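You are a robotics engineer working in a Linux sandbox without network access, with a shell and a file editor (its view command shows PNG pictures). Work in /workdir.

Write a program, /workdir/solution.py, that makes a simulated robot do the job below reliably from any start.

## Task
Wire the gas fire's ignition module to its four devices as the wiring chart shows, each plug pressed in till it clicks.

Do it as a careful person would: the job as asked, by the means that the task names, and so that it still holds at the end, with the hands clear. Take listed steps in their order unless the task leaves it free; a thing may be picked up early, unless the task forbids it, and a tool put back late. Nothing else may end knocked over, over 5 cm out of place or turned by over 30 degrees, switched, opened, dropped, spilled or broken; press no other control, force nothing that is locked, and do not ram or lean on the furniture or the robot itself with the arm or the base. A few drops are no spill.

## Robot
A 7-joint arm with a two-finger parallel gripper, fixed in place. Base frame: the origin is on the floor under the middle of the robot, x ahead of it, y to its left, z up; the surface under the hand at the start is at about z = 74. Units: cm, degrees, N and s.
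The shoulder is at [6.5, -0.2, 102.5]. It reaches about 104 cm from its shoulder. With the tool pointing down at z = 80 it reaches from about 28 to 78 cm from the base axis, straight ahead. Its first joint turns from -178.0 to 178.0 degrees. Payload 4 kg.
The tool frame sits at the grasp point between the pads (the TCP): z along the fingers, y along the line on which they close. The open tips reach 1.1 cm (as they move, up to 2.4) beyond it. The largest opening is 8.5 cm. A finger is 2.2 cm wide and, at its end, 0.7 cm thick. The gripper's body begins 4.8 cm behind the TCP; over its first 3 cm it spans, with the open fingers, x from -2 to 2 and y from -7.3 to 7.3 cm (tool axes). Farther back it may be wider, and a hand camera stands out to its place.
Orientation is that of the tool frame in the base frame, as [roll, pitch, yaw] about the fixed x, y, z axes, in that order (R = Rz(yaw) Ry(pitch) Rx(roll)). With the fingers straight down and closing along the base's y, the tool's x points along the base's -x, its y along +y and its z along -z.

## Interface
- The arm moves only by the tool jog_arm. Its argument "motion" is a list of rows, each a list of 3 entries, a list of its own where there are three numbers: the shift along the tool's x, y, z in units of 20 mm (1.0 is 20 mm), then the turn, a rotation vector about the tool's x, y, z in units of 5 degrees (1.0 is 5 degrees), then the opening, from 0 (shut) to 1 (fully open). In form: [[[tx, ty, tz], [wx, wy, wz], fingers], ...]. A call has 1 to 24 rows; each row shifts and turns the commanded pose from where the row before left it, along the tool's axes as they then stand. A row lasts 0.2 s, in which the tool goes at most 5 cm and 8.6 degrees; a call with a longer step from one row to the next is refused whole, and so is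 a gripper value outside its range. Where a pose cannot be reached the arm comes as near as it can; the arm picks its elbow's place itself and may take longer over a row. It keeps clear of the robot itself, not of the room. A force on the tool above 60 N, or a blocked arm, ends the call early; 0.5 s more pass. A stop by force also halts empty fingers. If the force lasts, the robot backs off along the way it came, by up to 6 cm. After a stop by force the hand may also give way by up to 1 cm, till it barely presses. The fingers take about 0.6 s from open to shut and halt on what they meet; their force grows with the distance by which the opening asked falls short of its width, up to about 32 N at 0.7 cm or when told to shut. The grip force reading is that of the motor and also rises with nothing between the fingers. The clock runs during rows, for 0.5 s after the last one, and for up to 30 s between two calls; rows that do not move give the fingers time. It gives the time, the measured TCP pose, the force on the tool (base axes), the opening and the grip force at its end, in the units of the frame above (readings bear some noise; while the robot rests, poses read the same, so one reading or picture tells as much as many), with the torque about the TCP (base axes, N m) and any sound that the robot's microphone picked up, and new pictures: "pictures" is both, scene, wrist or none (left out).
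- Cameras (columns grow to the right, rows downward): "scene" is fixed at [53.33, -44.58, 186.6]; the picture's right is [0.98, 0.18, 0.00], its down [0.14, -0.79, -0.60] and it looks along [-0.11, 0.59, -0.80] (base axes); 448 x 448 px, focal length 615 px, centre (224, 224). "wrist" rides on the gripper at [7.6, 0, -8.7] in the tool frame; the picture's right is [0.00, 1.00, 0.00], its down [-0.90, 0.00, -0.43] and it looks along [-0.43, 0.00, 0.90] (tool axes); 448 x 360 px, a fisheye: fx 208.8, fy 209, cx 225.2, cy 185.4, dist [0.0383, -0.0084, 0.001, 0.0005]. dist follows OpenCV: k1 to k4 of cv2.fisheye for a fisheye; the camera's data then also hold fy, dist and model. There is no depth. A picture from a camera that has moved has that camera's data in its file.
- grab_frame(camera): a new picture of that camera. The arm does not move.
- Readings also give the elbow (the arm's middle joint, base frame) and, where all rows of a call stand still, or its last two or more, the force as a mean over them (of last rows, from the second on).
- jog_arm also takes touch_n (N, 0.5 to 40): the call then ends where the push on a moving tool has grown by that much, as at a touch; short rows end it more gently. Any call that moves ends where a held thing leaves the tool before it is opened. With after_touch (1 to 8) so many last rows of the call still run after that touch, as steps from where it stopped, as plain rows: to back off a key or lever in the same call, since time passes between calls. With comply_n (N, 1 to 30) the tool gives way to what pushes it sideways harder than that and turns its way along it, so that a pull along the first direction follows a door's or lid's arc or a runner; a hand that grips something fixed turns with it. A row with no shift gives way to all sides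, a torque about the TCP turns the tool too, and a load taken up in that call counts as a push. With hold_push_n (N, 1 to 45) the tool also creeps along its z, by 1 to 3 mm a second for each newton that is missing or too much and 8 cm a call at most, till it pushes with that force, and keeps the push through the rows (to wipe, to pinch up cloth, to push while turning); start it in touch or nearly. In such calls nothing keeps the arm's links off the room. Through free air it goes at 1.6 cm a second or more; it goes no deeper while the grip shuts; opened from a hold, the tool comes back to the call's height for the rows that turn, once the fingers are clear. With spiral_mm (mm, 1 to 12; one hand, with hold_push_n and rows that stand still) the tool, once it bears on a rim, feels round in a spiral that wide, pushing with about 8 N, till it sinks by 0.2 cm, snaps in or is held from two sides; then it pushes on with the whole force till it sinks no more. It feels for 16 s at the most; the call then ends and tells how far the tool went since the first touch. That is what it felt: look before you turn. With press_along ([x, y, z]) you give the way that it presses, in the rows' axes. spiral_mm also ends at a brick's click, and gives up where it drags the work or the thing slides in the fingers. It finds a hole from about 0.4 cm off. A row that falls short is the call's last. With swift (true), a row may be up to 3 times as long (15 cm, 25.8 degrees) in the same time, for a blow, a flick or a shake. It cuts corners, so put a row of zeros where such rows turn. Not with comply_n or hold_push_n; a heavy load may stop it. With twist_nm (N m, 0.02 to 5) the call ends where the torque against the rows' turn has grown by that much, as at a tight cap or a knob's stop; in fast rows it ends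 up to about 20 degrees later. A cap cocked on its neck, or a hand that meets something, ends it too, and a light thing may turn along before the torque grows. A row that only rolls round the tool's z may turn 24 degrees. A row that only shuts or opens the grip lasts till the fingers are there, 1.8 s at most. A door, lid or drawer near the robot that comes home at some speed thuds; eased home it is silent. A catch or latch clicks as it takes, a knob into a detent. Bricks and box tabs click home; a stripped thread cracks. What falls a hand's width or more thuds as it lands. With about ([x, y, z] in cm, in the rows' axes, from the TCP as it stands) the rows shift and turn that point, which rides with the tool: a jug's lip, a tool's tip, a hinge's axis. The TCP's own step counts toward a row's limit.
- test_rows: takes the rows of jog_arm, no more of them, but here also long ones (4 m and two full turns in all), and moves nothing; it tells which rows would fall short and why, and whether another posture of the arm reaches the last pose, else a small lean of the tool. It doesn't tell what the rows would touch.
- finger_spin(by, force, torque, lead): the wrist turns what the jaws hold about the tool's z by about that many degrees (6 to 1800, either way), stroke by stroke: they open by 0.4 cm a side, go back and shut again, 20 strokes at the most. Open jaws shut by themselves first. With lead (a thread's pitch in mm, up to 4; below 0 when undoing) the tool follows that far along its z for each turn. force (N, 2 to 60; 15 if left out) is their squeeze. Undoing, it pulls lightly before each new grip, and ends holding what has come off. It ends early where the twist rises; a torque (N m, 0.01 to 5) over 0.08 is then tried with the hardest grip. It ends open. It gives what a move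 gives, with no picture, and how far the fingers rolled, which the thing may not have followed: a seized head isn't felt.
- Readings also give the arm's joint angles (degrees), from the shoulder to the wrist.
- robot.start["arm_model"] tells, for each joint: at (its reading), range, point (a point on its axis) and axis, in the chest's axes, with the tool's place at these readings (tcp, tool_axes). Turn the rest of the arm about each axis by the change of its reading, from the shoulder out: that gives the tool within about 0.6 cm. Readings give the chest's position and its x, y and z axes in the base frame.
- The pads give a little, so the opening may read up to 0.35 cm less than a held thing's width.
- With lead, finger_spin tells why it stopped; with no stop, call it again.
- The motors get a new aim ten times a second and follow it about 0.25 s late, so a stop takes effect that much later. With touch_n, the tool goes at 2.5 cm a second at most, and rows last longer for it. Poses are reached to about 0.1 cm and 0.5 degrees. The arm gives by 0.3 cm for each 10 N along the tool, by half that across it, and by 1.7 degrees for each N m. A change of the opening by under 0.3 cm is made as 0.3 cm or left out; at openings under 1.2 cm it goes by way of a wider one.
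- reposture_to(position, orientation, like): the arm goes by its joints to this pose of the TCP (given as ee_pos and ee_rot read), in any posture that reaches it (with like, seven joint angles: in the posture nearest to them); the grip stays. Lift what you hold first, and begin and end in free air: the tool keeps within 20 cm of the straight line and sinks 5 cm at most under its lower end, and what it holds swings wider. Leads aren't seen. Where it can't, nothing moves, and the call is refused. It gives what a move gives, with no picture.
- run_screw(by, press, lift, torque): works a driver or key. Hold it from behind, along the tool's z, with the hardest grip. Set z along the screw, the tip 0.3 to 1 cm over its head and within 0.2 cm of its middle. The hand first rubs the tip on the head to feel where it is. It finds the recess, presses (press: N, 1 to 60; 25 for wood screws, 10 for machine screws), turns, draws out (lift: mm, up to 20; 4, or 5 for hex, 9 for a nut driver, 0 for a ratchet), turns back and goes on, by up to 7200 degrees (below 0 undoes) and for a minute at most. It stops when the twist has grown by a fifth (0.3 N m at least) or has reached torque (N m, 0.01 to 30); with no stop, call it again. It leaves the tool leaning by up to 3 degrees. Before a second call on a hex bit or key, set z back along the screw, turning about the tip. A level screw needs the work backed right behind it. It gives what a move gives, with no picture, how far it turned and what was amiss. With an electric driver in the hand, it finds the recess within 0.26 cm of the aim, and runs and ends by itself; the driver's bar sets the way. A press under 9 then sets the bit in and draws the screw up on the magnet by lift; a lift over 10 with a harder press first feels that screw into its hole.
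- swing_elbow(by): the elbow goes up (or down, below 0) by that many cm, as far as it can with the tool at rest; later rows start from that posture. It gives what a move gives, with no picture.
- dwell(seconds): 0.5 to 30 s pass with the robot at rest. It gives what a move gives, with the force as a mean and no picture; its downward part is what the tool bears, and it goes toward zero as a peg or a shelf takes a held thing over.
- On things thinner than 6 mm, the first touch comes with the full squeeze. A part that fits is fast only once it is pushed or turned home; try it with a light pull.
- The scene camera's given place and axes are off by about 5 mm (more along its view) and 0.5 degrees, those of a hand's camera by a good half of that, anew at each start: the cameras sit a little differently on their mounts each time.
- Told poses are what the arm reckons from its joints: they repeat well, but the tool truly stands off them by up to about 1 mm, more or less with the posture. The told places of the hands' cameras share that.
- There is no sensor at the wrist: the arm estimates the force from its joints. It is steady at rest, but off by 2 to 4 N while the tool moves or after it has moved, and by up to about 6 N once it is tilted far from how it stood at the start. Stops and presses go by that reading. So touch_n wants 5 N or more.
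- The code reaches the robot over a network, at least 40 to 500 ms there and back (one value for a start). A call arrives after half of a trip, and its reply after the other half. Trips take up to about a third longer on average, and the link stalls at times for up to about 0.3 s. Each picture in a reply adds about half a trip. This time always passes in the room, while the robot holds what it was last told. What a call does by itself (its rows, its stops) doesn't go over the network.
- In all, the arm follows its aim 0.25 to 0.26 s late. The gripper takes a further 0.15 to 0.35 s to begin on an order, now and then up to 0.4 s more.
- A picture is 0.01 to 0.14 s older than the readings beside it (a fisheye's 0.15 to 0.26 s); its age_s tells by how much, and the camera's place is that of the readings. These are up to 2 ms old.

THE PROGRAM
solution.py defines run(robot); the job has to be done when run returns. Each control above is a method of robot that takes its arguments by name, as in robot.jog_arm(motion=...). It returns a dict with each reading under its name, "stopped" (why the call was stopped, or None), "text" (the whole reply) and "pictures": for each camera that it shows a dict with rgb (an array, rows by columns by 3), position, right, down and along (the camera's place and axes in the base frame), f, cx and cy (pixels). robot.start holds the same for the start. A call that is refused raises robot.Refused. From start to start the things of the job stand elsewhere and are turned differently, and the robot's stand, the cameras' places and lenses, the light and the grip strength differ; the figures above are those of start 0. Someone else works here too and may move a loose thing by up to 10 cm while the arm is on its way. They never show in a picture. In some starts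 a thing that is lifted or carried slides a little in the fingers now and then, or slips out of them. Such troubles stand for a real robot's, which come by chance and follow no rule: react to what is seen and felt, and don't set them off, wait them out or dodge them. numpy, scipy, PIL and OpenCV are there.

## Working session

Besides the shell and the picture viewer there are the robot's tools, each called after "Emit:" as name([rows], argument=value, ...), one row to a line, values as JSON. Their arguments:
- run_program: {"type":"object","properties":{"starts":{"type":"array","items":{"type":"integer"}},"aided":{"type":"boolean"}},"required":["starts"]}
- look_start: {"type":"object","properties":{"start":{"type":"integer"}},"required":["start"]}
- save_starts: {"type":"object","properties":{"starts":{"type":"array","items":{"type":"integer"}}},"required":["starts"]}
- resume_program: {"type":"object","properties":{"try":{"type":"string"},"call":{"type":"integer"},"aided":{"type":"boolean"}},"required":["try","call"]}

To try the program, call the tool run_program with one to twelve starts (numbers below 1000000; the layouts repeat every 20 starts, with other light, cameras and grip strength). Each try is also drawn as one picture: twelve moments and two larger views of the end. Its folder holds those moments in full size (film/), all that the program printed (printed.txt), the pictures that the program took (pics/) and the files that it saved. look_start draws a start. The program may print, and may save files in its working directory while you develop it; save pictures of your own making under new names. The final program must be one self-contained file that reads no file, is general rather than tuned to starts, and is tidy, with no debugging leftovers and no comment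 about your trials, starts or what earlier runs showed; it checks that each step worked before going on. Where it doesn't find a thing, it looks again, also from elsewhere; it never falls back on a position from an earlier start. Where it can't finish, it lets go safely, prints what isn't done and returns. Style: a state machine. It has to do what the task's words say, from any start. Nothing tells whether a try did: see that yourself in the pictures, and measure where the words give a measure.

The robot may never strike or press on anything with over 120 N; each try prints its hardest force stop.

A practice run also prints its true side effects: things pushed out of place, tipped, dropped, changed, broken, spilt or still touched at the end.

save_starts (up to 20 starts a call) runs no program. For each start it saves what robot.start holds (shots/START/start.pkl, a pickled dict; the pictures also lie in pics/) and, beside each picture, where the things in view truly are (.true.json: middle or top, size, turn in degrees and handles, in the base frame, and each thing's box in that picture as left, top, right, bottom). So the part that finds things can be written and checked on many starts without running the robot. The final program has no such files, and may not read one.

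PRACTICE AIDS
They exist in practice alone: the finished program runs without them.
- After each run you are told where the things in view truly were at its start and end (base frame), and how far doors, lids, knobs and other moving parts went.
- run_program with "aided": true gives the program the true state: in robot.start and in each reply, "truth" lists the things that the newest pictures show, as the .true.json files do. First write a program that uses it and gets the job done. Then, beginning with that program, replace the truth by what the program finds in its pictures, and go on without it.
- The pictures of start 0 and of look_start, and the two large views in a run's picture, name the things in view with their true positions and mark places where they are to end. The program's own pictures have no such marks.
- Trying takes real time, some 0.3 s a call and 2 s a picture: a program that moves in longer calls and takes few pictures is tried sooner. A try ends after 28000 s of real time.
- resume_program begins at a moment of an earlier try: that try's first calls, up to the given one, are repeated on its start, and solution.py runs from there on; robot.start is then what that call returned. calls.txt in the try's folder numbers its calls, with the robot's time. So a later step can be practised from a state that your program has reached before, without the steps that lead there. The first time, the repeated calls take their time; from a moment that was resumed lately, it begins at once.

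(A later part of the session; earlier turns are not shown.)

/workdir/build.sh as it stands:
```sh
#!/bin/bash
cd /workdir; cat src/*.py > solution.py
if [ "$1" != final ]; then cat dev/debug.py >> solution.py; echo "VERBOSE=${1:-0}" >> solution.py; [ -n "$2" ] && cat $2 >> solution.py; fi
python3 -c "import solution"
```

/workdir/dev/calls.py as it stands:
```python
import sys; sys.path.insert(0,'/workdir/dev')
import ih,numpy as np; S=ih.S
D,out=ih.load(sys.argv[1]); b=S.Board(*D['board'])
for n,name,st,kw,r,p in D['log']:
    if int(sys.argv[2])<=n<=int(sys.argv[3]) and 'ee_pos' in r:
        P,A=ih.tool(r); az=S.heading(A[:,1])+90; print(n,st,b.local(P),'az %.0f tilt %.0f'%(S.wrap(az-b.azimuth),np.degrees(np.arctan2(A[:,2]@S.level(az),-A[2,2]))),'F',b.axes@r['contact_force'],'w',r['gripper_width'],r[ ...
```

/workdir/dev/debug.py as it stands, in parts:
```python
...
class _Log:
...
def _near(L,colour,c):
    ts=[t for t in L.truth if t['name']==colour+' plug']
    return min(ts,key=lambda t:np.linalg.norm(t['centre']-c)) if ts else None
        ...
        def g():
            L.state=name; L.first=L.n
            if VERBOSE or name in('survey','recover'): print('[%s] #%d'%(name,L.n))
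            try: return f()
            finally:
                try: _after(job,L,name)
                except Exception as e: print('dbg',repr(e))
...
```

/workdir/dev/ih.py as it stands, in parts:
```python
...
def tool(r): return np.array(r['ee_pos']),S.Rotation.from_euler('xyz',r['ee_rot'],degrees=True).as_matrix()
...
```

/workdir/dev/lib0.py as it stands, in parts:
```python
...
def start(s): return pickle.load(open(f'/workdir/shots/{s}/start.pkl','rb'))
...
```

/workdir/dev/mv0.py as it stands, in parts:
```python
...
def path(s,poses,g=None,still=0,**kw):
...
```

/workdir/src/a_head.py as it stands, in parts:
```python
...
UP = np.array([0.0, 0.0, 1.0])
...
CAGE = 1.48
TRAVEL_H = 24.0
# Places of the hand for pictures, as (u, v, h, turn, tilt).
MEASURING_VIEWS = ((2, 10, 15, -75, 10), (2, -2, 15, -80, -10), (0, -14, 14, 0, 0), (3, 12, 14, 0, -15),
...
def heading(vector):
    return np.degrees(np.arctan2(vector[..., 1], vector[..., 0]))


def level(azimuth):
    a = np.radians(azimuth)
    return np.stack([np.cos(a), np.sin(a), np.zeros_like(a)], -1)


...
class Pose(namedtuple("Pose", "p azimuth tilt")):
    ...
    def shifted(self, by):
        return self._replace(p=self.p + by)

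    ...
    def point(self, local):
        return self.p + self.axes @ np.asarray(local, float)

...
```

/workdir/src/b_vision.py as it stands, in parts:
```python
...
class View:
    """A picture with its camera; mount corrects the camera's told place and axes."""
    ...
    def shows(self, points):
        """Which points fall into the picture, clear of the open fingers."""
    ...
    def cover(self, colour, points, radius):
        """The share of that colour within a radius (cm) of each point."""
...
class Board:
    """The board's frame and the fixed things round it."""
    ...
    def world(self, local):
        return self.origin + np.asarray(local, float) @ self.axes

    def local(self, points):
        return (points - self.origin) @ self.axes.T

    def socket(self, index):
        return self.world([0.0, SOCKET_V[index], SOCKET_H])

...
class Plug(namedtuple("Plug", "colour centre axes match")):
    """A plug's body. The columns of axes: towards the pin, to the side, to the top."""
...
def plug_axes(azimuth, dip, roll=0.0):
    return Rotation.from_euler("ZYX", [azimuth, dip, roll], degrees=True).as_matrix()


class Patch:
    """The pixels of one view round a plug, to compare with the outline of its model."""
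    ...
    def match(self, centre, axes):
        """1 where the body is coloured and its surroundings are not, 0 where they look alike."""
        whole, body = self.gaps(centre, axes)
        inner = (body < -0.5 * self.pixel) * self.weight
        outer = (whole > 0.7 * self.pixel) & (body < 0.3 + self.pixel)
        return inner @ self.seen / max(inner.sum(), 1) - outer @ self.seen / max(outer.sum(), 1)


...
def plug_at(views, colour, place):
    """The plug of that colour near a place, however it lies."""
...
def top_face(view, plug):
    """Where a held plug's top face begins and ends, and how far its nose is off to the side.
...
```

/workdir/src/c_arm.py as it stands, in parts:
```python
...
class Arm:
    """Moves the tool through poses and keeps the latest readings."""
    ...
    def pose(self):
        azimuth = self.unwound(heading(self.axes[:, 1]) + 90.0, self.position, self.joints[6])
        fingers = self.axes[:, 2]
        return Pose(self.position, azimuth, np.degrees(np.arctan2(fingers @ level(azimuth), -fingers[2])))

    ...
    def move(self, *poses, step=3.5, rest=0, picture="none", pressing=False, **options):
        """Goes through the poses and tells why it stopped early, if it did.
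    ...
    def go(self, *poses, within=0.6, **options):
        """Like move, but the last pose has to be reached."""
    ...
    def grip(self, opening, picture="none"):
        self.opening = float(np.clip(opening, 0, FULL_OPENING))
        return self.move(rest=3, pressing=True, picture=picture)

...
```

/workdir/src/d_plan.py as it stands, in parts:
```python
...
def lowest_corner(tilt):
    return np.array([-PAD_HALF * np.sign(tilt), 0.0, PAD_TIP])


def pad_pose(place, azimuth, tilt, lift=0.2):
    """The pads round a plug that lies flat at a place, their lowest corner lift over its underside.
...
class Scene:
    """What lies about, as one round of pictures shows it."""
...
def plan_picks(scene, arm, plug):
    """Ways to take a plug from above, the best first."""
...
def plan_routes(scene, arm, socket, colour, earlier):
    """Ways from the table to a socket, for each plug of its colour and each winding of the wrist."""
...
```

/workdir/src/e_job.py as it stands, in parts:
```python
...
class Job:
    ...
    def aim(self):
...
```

View /workdir/v/a.png

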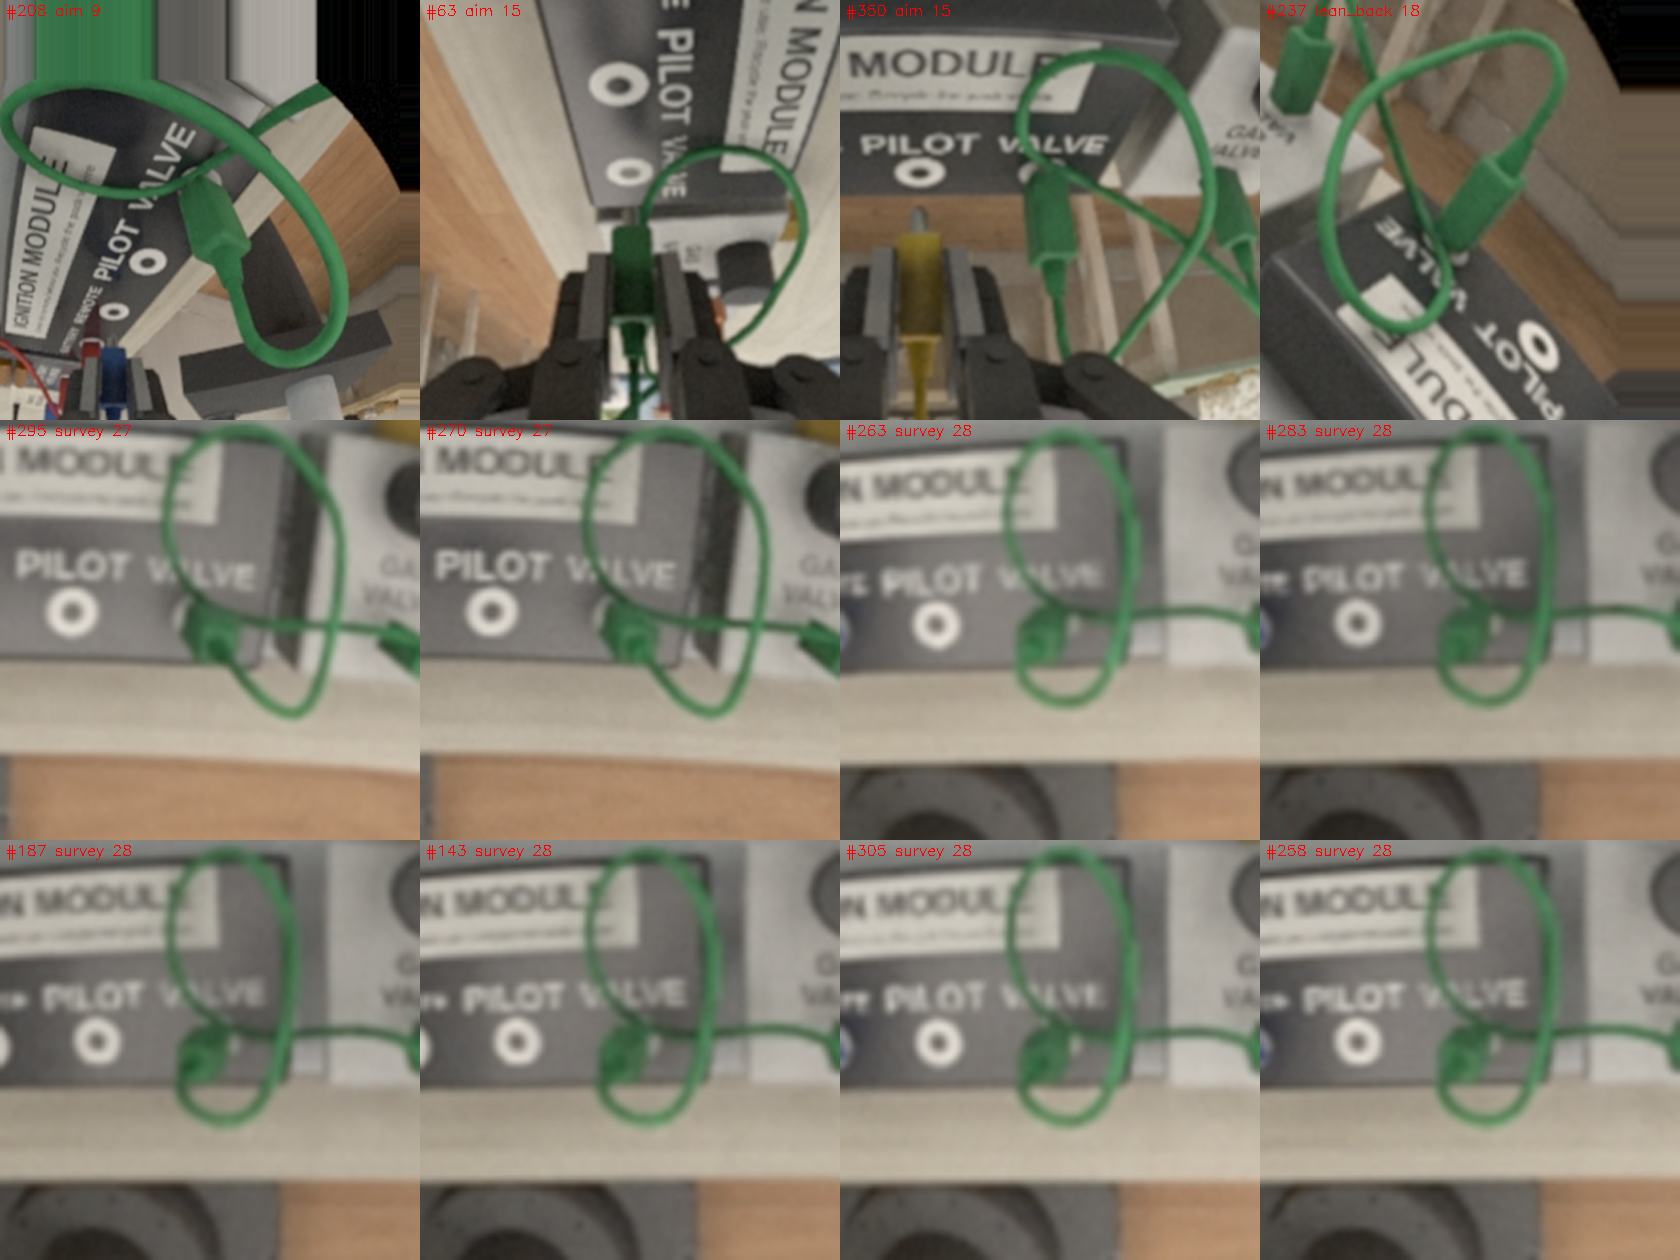

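```bash
cd /workdir && cat > dev/off.py <<'E'
import sys,time,pickle; sys.path.insert(0,'/workdir/dev')
import ih,cv2,numpy as np; S=ih.S
WANT={s:c for c,row in zip(S.COLOURS,S.CHART_ROWS) for s in row}
class R:
    def __init__(s,k): s.start=pickle.load(open(f'/workdir/shots/{k%20}/start.pkl','rb'))
def arm(f): return S.Arm(R(int(f.split('start')[1])))
_c={}
def load(f):
    if f not in _c: _c[f]=ih.load(f)
    return _c[f]
def surveys(f):
    D,out=load(f); G=[]; last=-9
    for o in out:
        if o['state']!='survey': last=-9; continue
        if o['n']-last>1 or len(G[-1])>=10 or (len(G[-1])==5 and abs(S.Board(*D['board']).local(np.array(o['r']['ee_pos']))[1])<25): G.append([])
        G[-1].append(o); last=o['n']
    return G
def truth(g):
    T={}
    for o in g:
        for t in o['r'].get('truth',[]):
            if 'plug' in t['name']: T[(t['name'].split()[0],tuple(np.round(t['centre'],0)))]=t
    return list(T.values())
def scene(f,n):
    D,out=load(f); b=S.Board(*D['board']); g=next(g for g in surveys(f) if g[0]['n']>=n)
    views=[S.View(o['pic'],D['mount']) for o in g]; T=truth(g)
    filled={s:c for s,c in WANT.items() if any(np.linalg.norm(t['centre']-b.socket(s)-1.5*S.UP)<.5 for t in T)}
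    return S.Scene(views,b,filled),T
E
python3 - <<'E'
import sys,time; sys.path.insert(0,'dev')
import off,numpy as np; S=off.S
f='014_start14'; print([(g[0]['n'],len(g)) for g in off.surveys(f)])
t0=time.time(); sc,T=off.scene(f,255); print(time.time()-t0); b=sc.board; a=off.arm(f)
t=[t for t in T if t['name']=='yellow plug' and t['tilt']>50][0]; c=np.array(t['centre'])
for v in sc.views: print(v.shows(c), v.cover('yellow',c[None],.55), b.local(v.position))
p=S.plug_at(sc.views,'yellow',c); print(b.local(p.centre),p.match,[S.Patch(v,p,.9).match(p.centre,p.axes) for v in sc.views if v.shows(c)])
sc,T=off.scene(f,279)
for p in sc.plugs:
    print(p.colour,b.local(p.centre),S.heading(p.direction)-b.azimuth,p.dip,p.match)
    print([(k.cost,k.pose.tilt) for k in S.plan_picks(sc,a,p)[:3]])
for r in S.plan_routes(sc,a,4,'yellow',[]): print(r.cost,r.start.azimuth-b.azimuth,[(b.local(s.place),s.azimuth-b.azimuth,s.cost) for s in r.seats[:2]])
E
```

```text
[(9, 5), (44, 5), (76, 5), (110, 5), (143, 5), (186, 5), (222, 5), (258, 5), (263, 10), (283, 5), (288, 10), (305, 5), (317, 5), (331, 5), (404, 5)]
4.439744234085083
True [0.99] [  6.68 -10.68  32.3 ]
True [0.93] [ 6.59 11.5  32.43]
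True [0.9] [21.54 21.39 32.35]
True [1.] [19.62  0.36 32.32]
True [1.] [ 21.56 -20.74  32.37]
[8.59 6.02 0.8 ] 0.7288241313801984 [np.float64(0.9259369911107802), np.float64(0.8726428545914687), np.float64(0.7288324170503295), np.float64(0.9291868174777311), np.float64(0.9415559826358673)]
yellow [ 19.7  -25.25   0.64] 62.47131952715778 -2.639423100975106 0.895122483245328
[]
```

```bash
cd /workdir && python3 - <<'E'
import sys,json,glob,pickle; sys.path.insert(0,'dev')
import ih,numpy as np; S=ih.S
B=pickle.load(open('dev/boards.pkl','rb')); print(type(B), B[0] if not isinstance(B,dict) else list(B.items())[0])
for k in range(20):
    f=glob.glob(f'shots/{k}/pics/*scene*.true.json') or glob.glob(f'shots/{k}/*scene*.true.json'); T=json.load(open(f[0]))
    T=T if isinstance(T,list) else T.get('things',T)
    x=B[k]; b=S.Board(*x) if len(x)==4 else S.Board(x[0],x[1],74,x[2])
    s=''
    for c in S.COLOURS:
        s+=' %s'%c[0]+''.join('(%3.0f,%3.0f)'%tuple(b.local(np.array(t.get('centre',t.get('middle'))))[:2]) for t in T if t['name']==c+' plug')
    print(k,'az%.0f'%b.azimuth,'shoulder',b.local(np.array([6.5,0,74]))[:2].round(),s)
E
```

```text
<class 'dict'> (0, (32.8, 18.450000000000003, np.float64(44.600000000000506)))
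0 az45 shoulder [-32.   5.]  r( 16,  8)( 16, -3) b( 13, 14)( 16,  3) y( 12, 36)( 12, 25) g( 16,-20)( 17,-31)
1 az45 shoulder [-36.  10.]  r( 21, -2)( 21,-13) b( 15, 18)( 18,  8) y( 22, 33)( 18, 23) g( 19,-20)( 19,-31)
2 az-1 shoulder [-25.  10.]  r( 15, -5)( 15,-16) b( 20, 14)( 20,  3) y( 19, 31)( 15, 21) g( 20,-11)( 18,-21)
3 az-1 shoulder [-25.  24.]  r( 24, -2)( 19,-12) b( 13, 10)( 15, -1) y( 16, 33)( 12, 22) g( 25,-11)( 30,-21)
4 az44 shoulder [-32.   5.]  r( 22,  2)( 22, -9) b( 21,  6)( 19, -5) y( 22, 22)( 23, 11) g( 17,-21)( 24,-30)
5 az-1 shoulder [-25.   9.]  r( 16, -5)( 20,-15) b( 21, 11)( 17,  1) y( 24, 28)( 24, 17) g( 18,-26)( 12,-35)
6 az-1 shoulder [-25.  16.]  r( 17,  9)( 22, -1) b( 19, 14)( 19,  3) y( 16, 34)( 19, 24) g( 17,-21)( 19,-32)
7 az-1 shoulder [-26.  19.]  r( 19, -1)( 17,-12) b( 16, 13)( 13,  3) y( 22, 31)( 17, 21) g( 14,-21)( 14,-32)
8 az45 shoulder [-42.  18.]  r( 14,  5)( 20, -4) b( 12, 12)( 12,  1) y( 19, 26)( 22, 16) g( 21,-14)( 28,-23)
9 az44 shoulder [-37.  -0.]  r( 20, -2)( 18,-12) b( 15, 17)( 13,  6) y( 17, 24)( 20, 12) g( 16,-23)( 12,-33)
10 az-1 shoulder [-25.   5.]  r( 22, -3)( 16,-12) b( 15, 10)( 14, -1) y(  9, 37)( 15, 27) g( 27,-17)( 22,-27)
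11 az45 shoulder [-36.   2.]  r( 15,  9)( 20, -1) b( 18, 14)( 18,  4) y( 28, 30)( 30, 20) g( 20,-10)( 26,-19)
12 az-0 shoulder [-26.  10.]  r( 21, -1)( 21,-12) b( 12,  5)( 13, -6) y( 11, 39)( 13, 28) g( 12,-27)(  5,-36)
13 az45 shoulder [-31.  14.]  r( 20, -5)( 18,-16) b( 16, 11)( 18,  0) y( 14, 28)( 14, 17) g( 15,-27)( 19,-37)
14 az45 shoulder [-43.  14.]  r( 18, -2)( 13,-12) b( 18, 13)( 20,  2) y( 14, 32)( 19, 23) g( 20,-22)( 24,-32)
15 az-1 shoulder [-25.  15.]  r( 24,  7)( 19, -2) b( 18, 14)( 18,  3) y( 16, 33)( 12, 22) g( 27,-10)( 26,-20)
16 az45 shoulder [-44.  12.]  r( 16, -3)( 17,-14) b( 19, 17)( 13,  8) y( 16, 32)( 21, 23) g( 14, -9)( 12,-20)
17 az-1 shoulder [-26.   4.]  r( 15,  9)( 13, -2) b( 12, 15)( 15,  4) y( 21, 32)( 15, 23) g( 14,-18)( 15,-29)
18 az45 shoulder [-37.   5.]  r( 15, -8)( 14,-19) b( 19, 14)( 15,  4) y( 20, 20)( 19,  9) g( 16,-26)( 14,-37)
19 az44 shoulder [-37.   5.]  r( 13, -1)( 12,-12) b( 17, 18)( 18,  7) y( 18, 33)( 25, 24) g( 22,-22)( 16,-31)
```

```bash
cd /workdir && cat > dev/x2.py <<'E'
def run(robot):
    L=_Log(robot)
    arm=Arm(L); arm.opening=0
    b=Board(*BOARD); place=b.world([*SEAT,.63]); az=arm.pose.azimuth
    mount=np.r_[MOUNT[:3],np.radians(MOUNT[3:])]
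    def rep(s):
        t=_near(L,COL,place); f=''
        if 'wrist' in arm.reply.get('pictures',{}):
            f=top_face(View(arm.reply['pictures']['wrist'],mount),Plug(COL,place,plug_axes(az,0),0))
        print(s,'w %.2f'%arm.width,'corner h %.2f'%(arm.pose.point(lowest_corner(57))[2]-74),'Fz %.0f'%arm.force[2],plug_axes(az,0).T@(t['centre']-place),t['tilt'],f)
    pose=pad_pose(place,az,57)
    rep('start')
    for lift,opening in TRIALS:
        arm.grip(CAGE); rep('cage')
        arm.go(pose.shifted(lift*UP),within=.1); rep('raised')
        arm.grip(opening,picture='wrist'); rep('shut')
        idle=arm.force[2]
        for k in range(10):
            arm.move(pose._replace(p=arm.aim[0]-.25*UP),pressing=True,rest=2); rep('  push')
            if arm.force[2]-idle>40 or arm.position[2]<pose.p[2]: break
        arm.move(arm.pose,pressing=True,picture='wrist'); rep('eased')
        arm.move(arm.pose.shifted(1.5*UP),picture='wrist'); rep('lifted')
        arm.go(pose.shifted(.3*UP))
BOARD=(50.45,15.08,74.,44.94); MOUNT=[-0.35,-0.07,0.03,-0.09,-0.08,0.17]; SEAT=(22,-8); COL='green'
TRIALS=[(0.6,0),(0.9,1.1),(0.5,1.1)]
E
./build.sh 0 dev/x2.py
```

```text
(no output)
```

Emit:
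resume_program(try="014_start8", call=62, aided=true)

```text
start 8: the program ran to its end; ended at 187 s after 37 calls; force stops 0; side effects: gc green plug b is still touched; gc green lead is still touched; picture: runs/015_start8/film.png
truly, at the start (base frame, cm): red lead middle [61.7, 39.6, 74.3]; red plug middle [54.6, 30.5, 74.6], turned -17.0 degrees; red plug middle [65.3, 28.6, 74.6], turned -9.0 degrees; blue lead middle [60.1, 37.5, 74.4]; blue plug middle [49.0, 34.4, 74.6], turned -45.0 degrees; blue plug middle [56.6, 26.5, 74.6], turned -46.0 degrees; yellow lead middle [52.4, 55.5, 74.3]; yellow plug middle [43.5, 49.0, 74.6], turned -31.0 degrees; yellow plug middle [52.9, 43.4, 74.6], turned -31.0 degrees; green lead middle [85.3, 25.8, 74.3]; green plug middle [73.6, 22.3, 74.6], turned -9.0 degrees; green plug middle [84.5, 20.6, 74.6], turned -9.0 degrees
truly, at the end (base frame, cm): red lead middle [61.7, 39.6, 74.3]; red plug middle [54.6, 30.5, 74.6], turned -17.0 degrees; red plug middle [65.3, 28.6, 74.6], turned -9.0 degrees; blue lead middle [60.1, 37.5, 74.4]; blue plug middle [49.0, 34.4, 74.6], turned -45.0 degrees; blue plug middle [56.6, 26.5, 74.6], turned -46.0 degrees; yellow lead middle [52.4, 55.5, 74.3]; yellow plug middle [43.5, 49.0, 74.6], turned -31.0 degrees; yellow plug middle [52.9, 43.4, 74.6], turned -31.0 degrees; green lead middle [68.9, 12.3, 78.4]; green plug middle [60.0, 5.5, 79.0], turned -53.0 degrees; green plug middle [71.7, 24.2, 74.9], turned 84.0 degrees; wiring chart middle [79.6, 47.9, 87.3], turned -41.0 degrees
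start w 1.28 corner h 0.25 Fz 4 [-0.56  0.07  0.67] 108 [ 1.22 -1.99  0.01]
cage w 1.31 corner h 0.25 Fz 4 [-0.56  0.07  0.57] 108 
raised w 1.31 corner h 0.74 Fz 3 [-0.46 -0.03  1.07] 108 
shut w 1.31 corner h 0.75 Fz 3 [-0.36 -0.03  1.07] 108 [ 1.58 -1.72 -0.1 ]
  push w 1.31 corner h 0.51 Fz 4 [-0.36 -0.03  0.87] 108 
  push w 1.31 corner h 0.29 Fz 5 [-0.46 -0.03  0.57] 108 
  push w 1.31 corner h 0.13 Fz 7 [-0.46 -0.03  0.47] 108 
eased w 1.31 corner h 0.13 Fz 7 [-0.36 -0.13  0.47] 108 [ 1.27 -1.87 -0.17]
lifted w 1.31 corner h 1.58 Fz 4 [-0.36 -0.13  1.87] 108 [ 2.04 -0.15 -0.19]
cage w 1.47 corner h 0.50 Fz 2 [-0.46  0.07  0.57] 108 
raised w 1.47 corner h 1.17 Fz 3 [-0.36 -0.13  0.37] 105 
shut w 1.31 corner h 1.16 Fz 2 [-0.46 -0.03  0.37] 105 [ 1.19 -1.88 -0.17]
  push w 1.31 corner h 1.16 Fz 6 [-0.46 -0.03  0.37] 105 
  push w 1.31 corner h 1.03 Fz 7 [-0.36 -0.03  0.27] 99 
  push w 1.31 corner h 0.93 Fz 8 [-0.26 -0.03  0.07] 93 
  push w 1.31 corner h 0.83 Fz 12 [-0.16 -0.03 -0.03] 90 
  push w 1.31 corner h 0.83 Fz 14 [-0.26 -0.03 -0.03] 90 
  push w 1.31 corner h 0.80 Fz 18 [-0.26 -0.03 -0.03] 90 
  push w 1.31 corner h 0.74 Fz 20 [-0.26 -0.13 -0.03] 90 
  push w 1.31 corner h 0.61 Fz 22 [-0.26 -0.13 -0.03] 90 
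  push w 1.31 corner h 0.42 Fz 24 [-0.16 -0.13 -0.03] 90 
  push w 1.31 corner h 0.30 Fz 24 [-0.16 -0.13 -0.03] 90 
eased w 1.31 corner h 0.31 Fz 4 [-0.26 -0.13  0.07] 90 [ 1.24 -1.63 -0.19]
lifted w 1.31 corner h 1.83 Fz 2 [-0.16 -0.13  1.57] 90 [ 2.06 -1.15 -0.19]
cage w 1.54 corner h 0.45 Fz 4 [-0.66 -0.03  0.37] 105 
raised w 1.54 corner h 0.71 Fz 3 [-0.66 -0.03  0.37] 105 
shut w 1.28 corner h 0.73 Fz 2 [-0.66  0.07  0.37] 105 [ 0.97 -2.13 -0.09]
  push w 1.28 corner h 0.73 Fz 5 [-0.66  0.07  0.37] 105 
  push w 1.28 corner h 0.74 Fz 9 [-0.66  0.07  0.37] 105 
  push w 1.31 corner h 0.72 Fz 12 [-0.66 -0.03  0.37] 105 
  push w 1.31 corner h 0.48 Fz 14 [-0.56 -0.03  0.17] 98 
  push w 1.31 corner h 0.29 Fz 15 [-0.46 -0.03  0.07] 93 
  push w 1.31 corner h 0.18 Fz 16 [-0.46 -0.03 -0.03] 90 
eased w 1.31 corner h 0.19 Fz 4 [-0.46 -0.03  0.07] 90 [ 1.01 -1.76 -0.1 ]
lifted w 1.31 corner h 1.73 Fz 3 [-0.46  0.07  1.57] 90 [ 1.78 -1.32 -0.07]
```

```bash
cd /workdir && python3 - <<'E'
import sys,glob,pickle; sys.path.insert(0,'dev')
import ih,numpy as np; S=ih.S
for d in sorted(glob.glob('runs/01[34]_*')):
    D=pickle.load(open(d+'/log.pkl','rb')); L=D['log']; s=''
    for i,(n,name,st,kw,r,p) in enumerate(L):
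        if st=='lean_back':
            P,A=ih.tool(r); ts=[t for t in r.get('truth',[]) if 'plug' in t['name']]
            t=min(ts,key=lambda t:np.linalg.norm(t['centre']-P-2*A[:,2]))
            if L[i-1][2]!=st: s+='\n  #%d before %.2f/%.0f t%d:'%(n,L[i-1][4]['gripper_width'],L[i-1][4]['grip_force'],t['tilt'])
            s+=' %.2f/%.0f t%d'%(r['gripper_width'],r['grip_force'],t['tilt'])
    print(d,s)
E
python3 - <<'E'
import json
for l in open('/workdir/runs/015_start8/calls.txt').read().splitlines()[58:68]: print(l[:260])
E
```

```text
runs/013_start0 
  #22 before 1.32/31 t90: 1.48/0 t90 1.51/0 t90 1.32/31 t90
  #58 before 1.27/32 t90: 1.48/0 t90 1.48/0 t90 1.27/32 t90
  #94 before 1.32/32 t89: 1.48/0 t89 1.51/0 t88 1.32/32 t89
  #123 before 1.27/32 t90: 1.48/0 t90 1.48/0 t90 1.27/32 t90
  #155 before 1.32/32 t90: 1.48/0 t90 1.51/0 t90 1.32/32 t90
  #199 before 1.27/32 t90: 1.48/0 t90 1.51/0 t90 1.27/32 t90
  #217 before 1.27/32 t90: 1.48/0 t90 1.48/0 t90 1.27/32 t90
  #263 before 1.27/32 t90: 1.73/2 t90 1.60/0 t90
  #281 before 1.27/32 t90: 1.48/0 t90 1.51/0 t90 1.32/31 t90
  #313 before 1.27/31 t90: 1.48/1 t90 1.51/1 t90 1.27/31 t90
runs/013_start1 
  #22 before 1.28/32 t90: 1.48/0 t90 1.48/0 t90 1.33/32 t90
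  #56 before 1.28/32 t90: 1.48/0 t90 1.48/0 t90 1.33/32 t90
  #88 before 1.33/32 t90: 1.48/0 t90 1.51/0 t90 1.33/31 t90
  #119 before 1.28/32 t90: 1.48/0 t90 1.48/0 t90 1.28/32 t90
  #164 before 1.33/32 t90: 1.48/1 t90 1.51/2 t90 1.28/32 t90
  #219 before 1.28/32 t90: 1.48/0 t90 1.48/0 t90 1.33/32 t90
  #253 before 1.33/32 t90: 1.51/0 t90 1.51/0 t90 1.33/31 t90
  #285 before 1.33/32 t90: 1.48/0 t90 1.51/0 t89 1.33/32 t90
runs/013_start14 
runs/013_start3 
  #23 before 1.32/31 t81: 1.48/0 t81 1.48/0 t81 1.28/30 t81
  #57 before 1.28/31 t90: 1.48/0 t90 1.48/0 t90 1.32/31 t90
  #89 before 1.32/31 t90: 1.52/1 t90 1.52/0 t90 1.32/31 t90
  #119 before 1.28/31 t89: 1.52/1 t89 1.48/0 t89 1.48/0 t90 0.24/26 t90
  #139 before 1.32/30 t87: 1.52/0 t87 1.48/0 t88 0.60/30 t90
  #157 before 1.32/31 t86: 1.52/0 t86 1.48/0 t87 0.64/30 t90
  #177 before 1.32/31 t86: 1.52/0 t86 1.52/0 t85 1.52/0 t88 1.32/32 t86
  #207 before 1.84/31 t90: 2.08/0 t90 2.08/0 t90 2.08/0 t90 1.32/31 t90
  #240 before 1.32/31 t90: 1.48/0 t90 1.52/1 t90 1.32/30 t90
  #276 before 1.32/30 t90: 1.48/0 t90 1.52/1 t90 1.32/31 t90
runs/013_start4 
  #22 before 1.28/30 t90: 1.47/0 t90 1.47/0 t90 1.31/30 t90
  #52 before 1.28/30 t90: 1.47/0 t90 1.47/0 t90 1.28/30 t90
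  #84 before 1.28/30 t90: 1.52/0 t90 1.52/0 t89 1.31/29 t90
  #114 before 1.28/29 t87: 1.47/0 t87 1.47/0 t87 1.31/30 t85
  #146 before 1.28/30 t90: 1.31/7 t90 1.31/9 t90 1.28/29 t90
  #176 before 1.28/30 t90: 1.47/0 t90 1.47/0 t90 1.28/29 t90
  #201 before 1.28/30 t63: 1.47/0 t63 1.47/0 t80 1.31/30 t80
  #242 before 1.31/30 t90: 1.47/0 t90 1.47/0 t90 1.31/30 t90
  #275 before 1.28/30 t90: 1.47/0 t90 1.47/0 t88 1.31/30 t88
runs/013_start8 
runs/014_start14 
  #22 before 1.28/41 t90: 1.48/0 t90 1.48/0 t90 1.32/41 t90
  #56 before 1.28/41 t90: 1.48/0 t90 1.48/0 t90 1.32/41 t90
  #89 before 1.28/41 t90: 1.48/0 t90 1.48/0 t90 1.32/41 t90
  #122 before 1.28/41 t90: 1.48/0 t90 1.48/0 t90 1.28/41 t90
  #156 before 1.32/41 t90: 1.48/0 t90 1.48/0 t90 1.48/0 t100 1.48/0 t90 0.16/41 t92
  #198 before 1.28/41 t90: 1.48/0 t90 1.48/0 t90 1.28/41 t90
  #235 before 1.28/41 t90: 1.48/0 t90 1.48/0 t90 1.28/41 t90
  #343 before 1.28/41 t90: 1.48/0 t90 1.48/0 t100 1.32/41 t100
runs/014_start8 
  #22 before 1.31/39 t90: 1.47/0 t90 1.47/0 t90 1.28/38 t90
  #60 before 1.28/38 t108: 1.47/1 t108 1.47/1 t108 1.28/39 t108
  #125 before 1.31/38 t90: 1.47/0 t90 1.54/0 t126 1.54/0 t126 1.28/39 t124
  #152 before 1.28/39 t119: 1.44/0 t119 1.44/0 t124 1.28/38 t124
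  #212 before 1.28/38 t90: 1.47/0 t90 1.47/1 t90 1.31/38 t89
  #245 before 1.31/38 t90: 1.47/0 t90 1.47/0 t90 1.31/38 t90
  #281 before 1.28/40 t90: 1.47/0 t90 1.47/0 t90 1.28/39 t90
  #337 before 1.28/39 t90: 1.47/0 t90 1.47/0 t90 1.31/38 t90
  #371 before 1.28/39 t90: 1.47/0 t90 1.47/0 t90 1.31/39 t90
  #408 before 1.28/38 t93: 1.47/0 t93 1.47/0 t108 1.31/37 t107
59 140.2 s jog_arm
60 141.3 s jog_arm
61 143.1 s jog_arm
62 144.6 s jog_arm
63 145.8 s jog_arm
64 146.7 s jog_arm
65 148.3 s jog_arm
66 149.5 s jog_arm
67 150.6 s jog_arm
68 151.8 s jog_arm
```

```bash
cd /workdir && grep -h "check_grip" runs/013_*/printed.txt runs/014_*/printed.txt | python3 -c "
import sys,re
R=[]
for l in sys.stdin:
    m=re.search(r'w ([\d.]+) reserve ([-\d.]+) face \[(.*?)\].*tilt (\d+)',l)
    if m:
        f=[float(x) for x in m.group(3).split()]; R.append((int(m.group(4)),round(f[0]-f[1],2),float(m.group(1)),float(m.group(2))))
import itertools
for k,g in itertools.groupby(sorted(R),key=lambda r:r[0]): print(k,[r[1] for r in g])
"
```

```text
80 [2.69]
81 [2.65]
85 [2.74]
86 [2.76]
88 [2.84]
89 [2.81, 2.82]
90 [2.66, 2.75, 2.78, 2.78, 2.79, 2.79, 2.8, 2.81, 2.81, 2.82, 2.82, 2.82, 2.82, 2.82, 2.82, 2.83, 2.83, 2.83, 2.83, 2.83, 2.83, 2.83, 2.83, 2.83, 2.84, 2.84, 2.85, 2.85, 2.85, 2.85, 2.85, 2.85, 2.85, 2.85, 2.86, 2.86, 2.86, 2.86, 2.86, 2.87, 2.87, 2.87, 2.87, 2.87, 2.88, 2.89, 2.89, 2.89, 2.91, 2.92, 2.93, 2.94, 2.94, 3.06]
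92 [2.84]
100 [3.05]
102 [3.12]
107 [3.2]
108 [3.2]
110 [3.09, 3.09]
115 [3.16]
124 [3.28, 3.36]
```

```bash
cd /workdir && python3 dev/calls.py 014_start8 462 481; ls runs/014_start8/pics/*scene.png | tail -9; python3 - <<'E'
import cv2,numpy as np,glob
def crop(f,box,k):
    im=cv2.imread(f); x0,y0,x1,y1=box
    im=cv2.resize(im[y0:y1,x0:x1],None,fx=k,fy=k,interpolation=cv2.INTER_CUBIC); cv2.putText(im,f[-14:],(5,15),0,.5,(0,0,255)); return im
fs=sorted(glob.glob('runs/014_start8/pics/*scene.png'))[-6:]
a=[crop(f,(130,100,330,300),2.8) for f in fs]
cv2.imwrite('v/b.png',np.vstack([np.hstack(a[:3]),np.hstack(a[3:])]))
E
```

```text
462 press [ 1.14 -6.4   8.01] az -3 tilt -33 F [-4.81  1.41 13.5 ] w 1.28 32.3 3 
463 press [ 1.14 -6.4   8.01] az -3 tilt -33 F [-5.66  2.12 18.9 ] w 1.28 32.7 3 
464 bring_back [ 16.01 -10.3    4.5 ] az 55 tilt 55 F [-7.92  2.96  4.8 ] w 1.28 32.7 20 stopped in row 20: the force on the tool changed b
467 recover [ 15.91 -10.36   2.8 ] az 54 tilt 55 F [-11.39   2.18   7.8 ] w 1.28 32.3 2 
468 recover [ 15.76 -10.41   2.81] az 52 tilt 54 F [-2.26  1.84  3.5 ] w 2.59 0.1 3 
469 survey [ 15.75 -10.08  10.39] az 50 tilt 56 F [-3.4   1.41  2.4 ] w 2.59 0.1 5 stopped in row 3: the force on the tool changed by
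472 survey [ 14.65 -12.95   5.54] az 58 tilt 56 F [-29.44  27.12   4.  ] w 2.59 0.2 5 stopped in row 5: the arm was blocked; the command
475 survey [ 13.52 -15.66   8.14] az 54 tilt 56 F [-26.7   41.62  -1.5 ] w 2.59 0.1 4 stopped in row 1: the force on the tool changed by
478 survey [ 14.47 -13.52   6.71] az 9 tilt 55 F [ 0.78 -1.91  4.7 ] w 2.59 0.0 9 
479 survey [ 13.57 -15.48  18.06] az 4 tilt 56 F [-0.21 -1.63  2.9 ] w 2.59 0.2 4 
480 survey [ 13.57 -15.77  23.95] az 54 tilt 0 F [-1.84 -0.57  1.8 ] w 2.59 0.0 12 
481 survey [ -1.08 -11.06  24.02] az 0 tilt 0 F [-2.19 -1.63  0.4 ] w 8.51 0.0 10 
runs/014_start8/pics/110_scene.png
runs/014_start8/pics/113_scene.png
runs/014_start8/pics/183_scene.png
runs/014_start8/pics/214_scene.png
runs/014_start8/pics/518_scene.png
runs/014_start8/pics/523_scene.png
runs/014_start8/pics/526_scene.png
runs/014_start8/pics/529_scene.png
runs/014_start8/pics/554_scene.png
```

View /workdir/v/b.png

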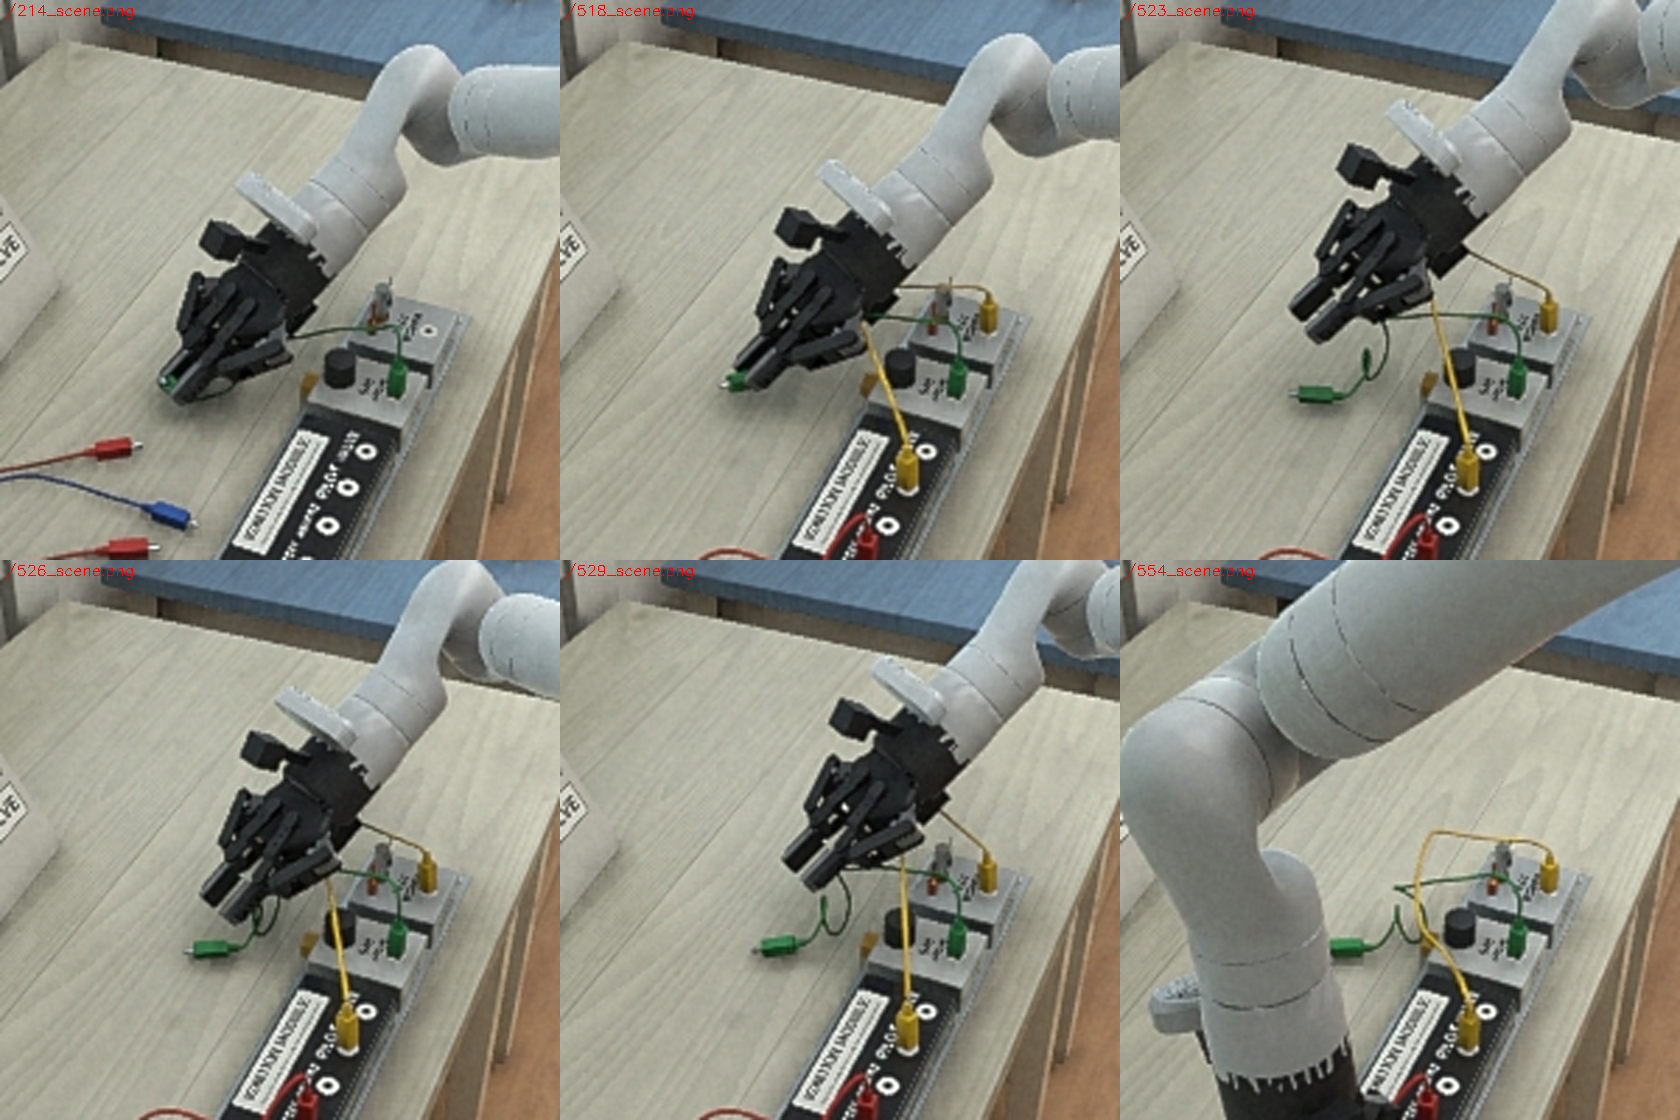

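```bash
cd /workdir && cat > dev/x3.py <<'E'
def run(robot):
    L=_Log(robot)
    arm=Arm(L); arm.opening=0
    b=Board(46.85,18.6,74.,44.97); top=arm.pose; az=top.azimuth
    ims=[]
    def shot(s):
        im=cv2.resize(arm.reply['pictures']['wrist']['rgb'][120:260,155:295,::-1],None,fx=2.8,fy=2.8,interpolation=cv2.INTER_CUBIC); cv2.putText(im,s,(5,15),0,.5,(0,0,255)); ims.append(im); print(s,b.local(arm.position),arm.force)
    at=lambda h,ahead=0,side=0: top.shifted((h-1.5)*UP+ahead*level(az)+side*level(az+90))
    arm.go(at(.8),step=.6,picture='wrist',within=.1); shot('hover')
    arm.go(at(.2),step=.6,picture='wrist',within=.1); shot('low')
    arm.move(at(-.3),step=.3,picture='wrist',touch_n=7); shot('in')
    arm.go(at(.2),step=.6,within=.1)
    arm.move(at(.2,0,-2),step=.6,picture='wrist'); shot('back side')
    arm.move(at(.2,0,2),step=.6,picture='wrist'); shot('front side')
    arm.go(at(.2),step=.6,picture='wrist',within=.1); shot('mid')
    arm.move(at(-.3),step=.3,picture='wrist',touch_n=7); shot('in')
    arm.go(at(.2),step=.6,within=.1)
    arm.move(at(.2,0,-4),step=.6,picture='wrist'); shot('back side 4')
    arm.go(at(.2),step=.6,picture='wrist',within=.1); shot('mid')
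    arm.move(at(-.3),step=.3,picture='wrist',touch_n=7); shot('in')
    arm.go(at(.2),step=.6,within=.1)
    arm.move(at(.2,0,-2),at(.2,-2,-1.5),at(.2,-2,1.5),step=.6,picture='wrist'); shot('round')
    arm.go(at(.2),step=.6,picture='wrist',within=.1); shot('mid')
    cv2.imwrite('sheet.png',np.vstack([np.hstack(ims[k:k+4]) for k in range(0,12,4)]))
E
./build.sh 0 dev/x3.py
```

```text
(no output)
```

Emit:
resume_program(try="014_start14", call=63, aided=true)

```text
start 14: the program ran to its end; ended at 189 s after 17 calls; force stops 0; side effects: gc green plug b is still touched; picture: runs/016_start14/film.png
truly, at the start (base frame, cm): red lead middle [72.3, 29.7, 74.3]; red plug middle [60.8, 31.0, 74.6], turned -68.0 degrees; red plug middle [64.9, 20.8, 74.6], turned -68.0 degrees; blue lead middle [61.5, 46.1, 74.3]; blue plug middle [50.9, 42.3, 74.6], turned -37.0 degrees; blue plug middle [59.7, 35.6, 74.6], turned -37.0 degrees; yellow lead middle [41.9, 61.2, 74.3]; yellow plug middle [34.0, 52.7, 74.6], turned -15.0 degrees; yellow plug middle [44.7, 49.9, 74.6], turned -15.0 degrees; green lead middle [85.0, 25.8, 74.3]; green plug middle [76.2, 18.4, 74.6], turned -22.0 degrees; green plug middle [86.4, 14.3, 74.6], turned -22.0 degrees
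truly, at the end (base frame, cm): red lead middle [72.3, 29.7, 74.3]; red plug middle [60.8, 31.0, 74.6], turned -68.0 degrees; red plug middle [64.9, 20.8, 74.6], turned -68.0 degrees; blue lead middle [61.5, 46.1, 74.3]; blue plug middle [50.9, 42.3, 74.6], turned -37.0 degrees; blue plug middle [59.7, 35.6, 74.6], turned -37.0 degrees; yellow lead middle [41.9, 61.2, 74.3]; yellow plug middle [34.0, 52.7, 74.6], turned -15.0 degrees; yellow plug middle [44.7, 49.9, 74.6], turned -15.0 degrees; green lead middle [55.9, 13.9, 81.7]; green plug middle [56.4, 9.1, 79.0], turned -64.0 degrees; green plug middle [51.1, 14.3, 80.1], turned -50.0 degrees
hover [ 0.22 -4.45  9.01] [0.17 2.53 0.08]
low [ 0.18 -4.48  8.45] [-0.09  1.95 -0.32]
in [ 0.17 -4.52  8.16] [-0.91  0.4   3.35]
back side [ 2.1  -4.61  8.5 ] [-0.92  1.03 -0.34]
front side [-1.78 -4.31  8.44] [-0.32 -0.59 -1.51]
mid [ 0.21 -4.42  8.43] [-1.16  2.23 -1.5 ]
in [ 0.21 -4.53  8.13] [1.41 1.39 0.15]
back side 4 [ 4.2  -4.75  8.49] [ 0.73  1.99 -0.7 ]
mid [ 0.15 -4.43  8.45] [ 0.58  1.27 -1.92]
      #14 jog_ t=182 p=[50.14 15.57 82.18] F=[-0.25 -0.47  4.85] w=1.28 J=[ 28  42 -19 107  61  54  41] stopped in row 4: the force on the tool changed by as much as was asked; the commanded pose now lies on the row's line, as far along as the tool got
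in [ 0.19 -4.47  8.18] [-0.25 -0.47  4.85]
round [-1.51 -6.32  8.5 ] [-0.23  1.63 -0.32]
mid [ 0.19 -4.37  8.37] [ 0.02  1.09 -0.73]
```

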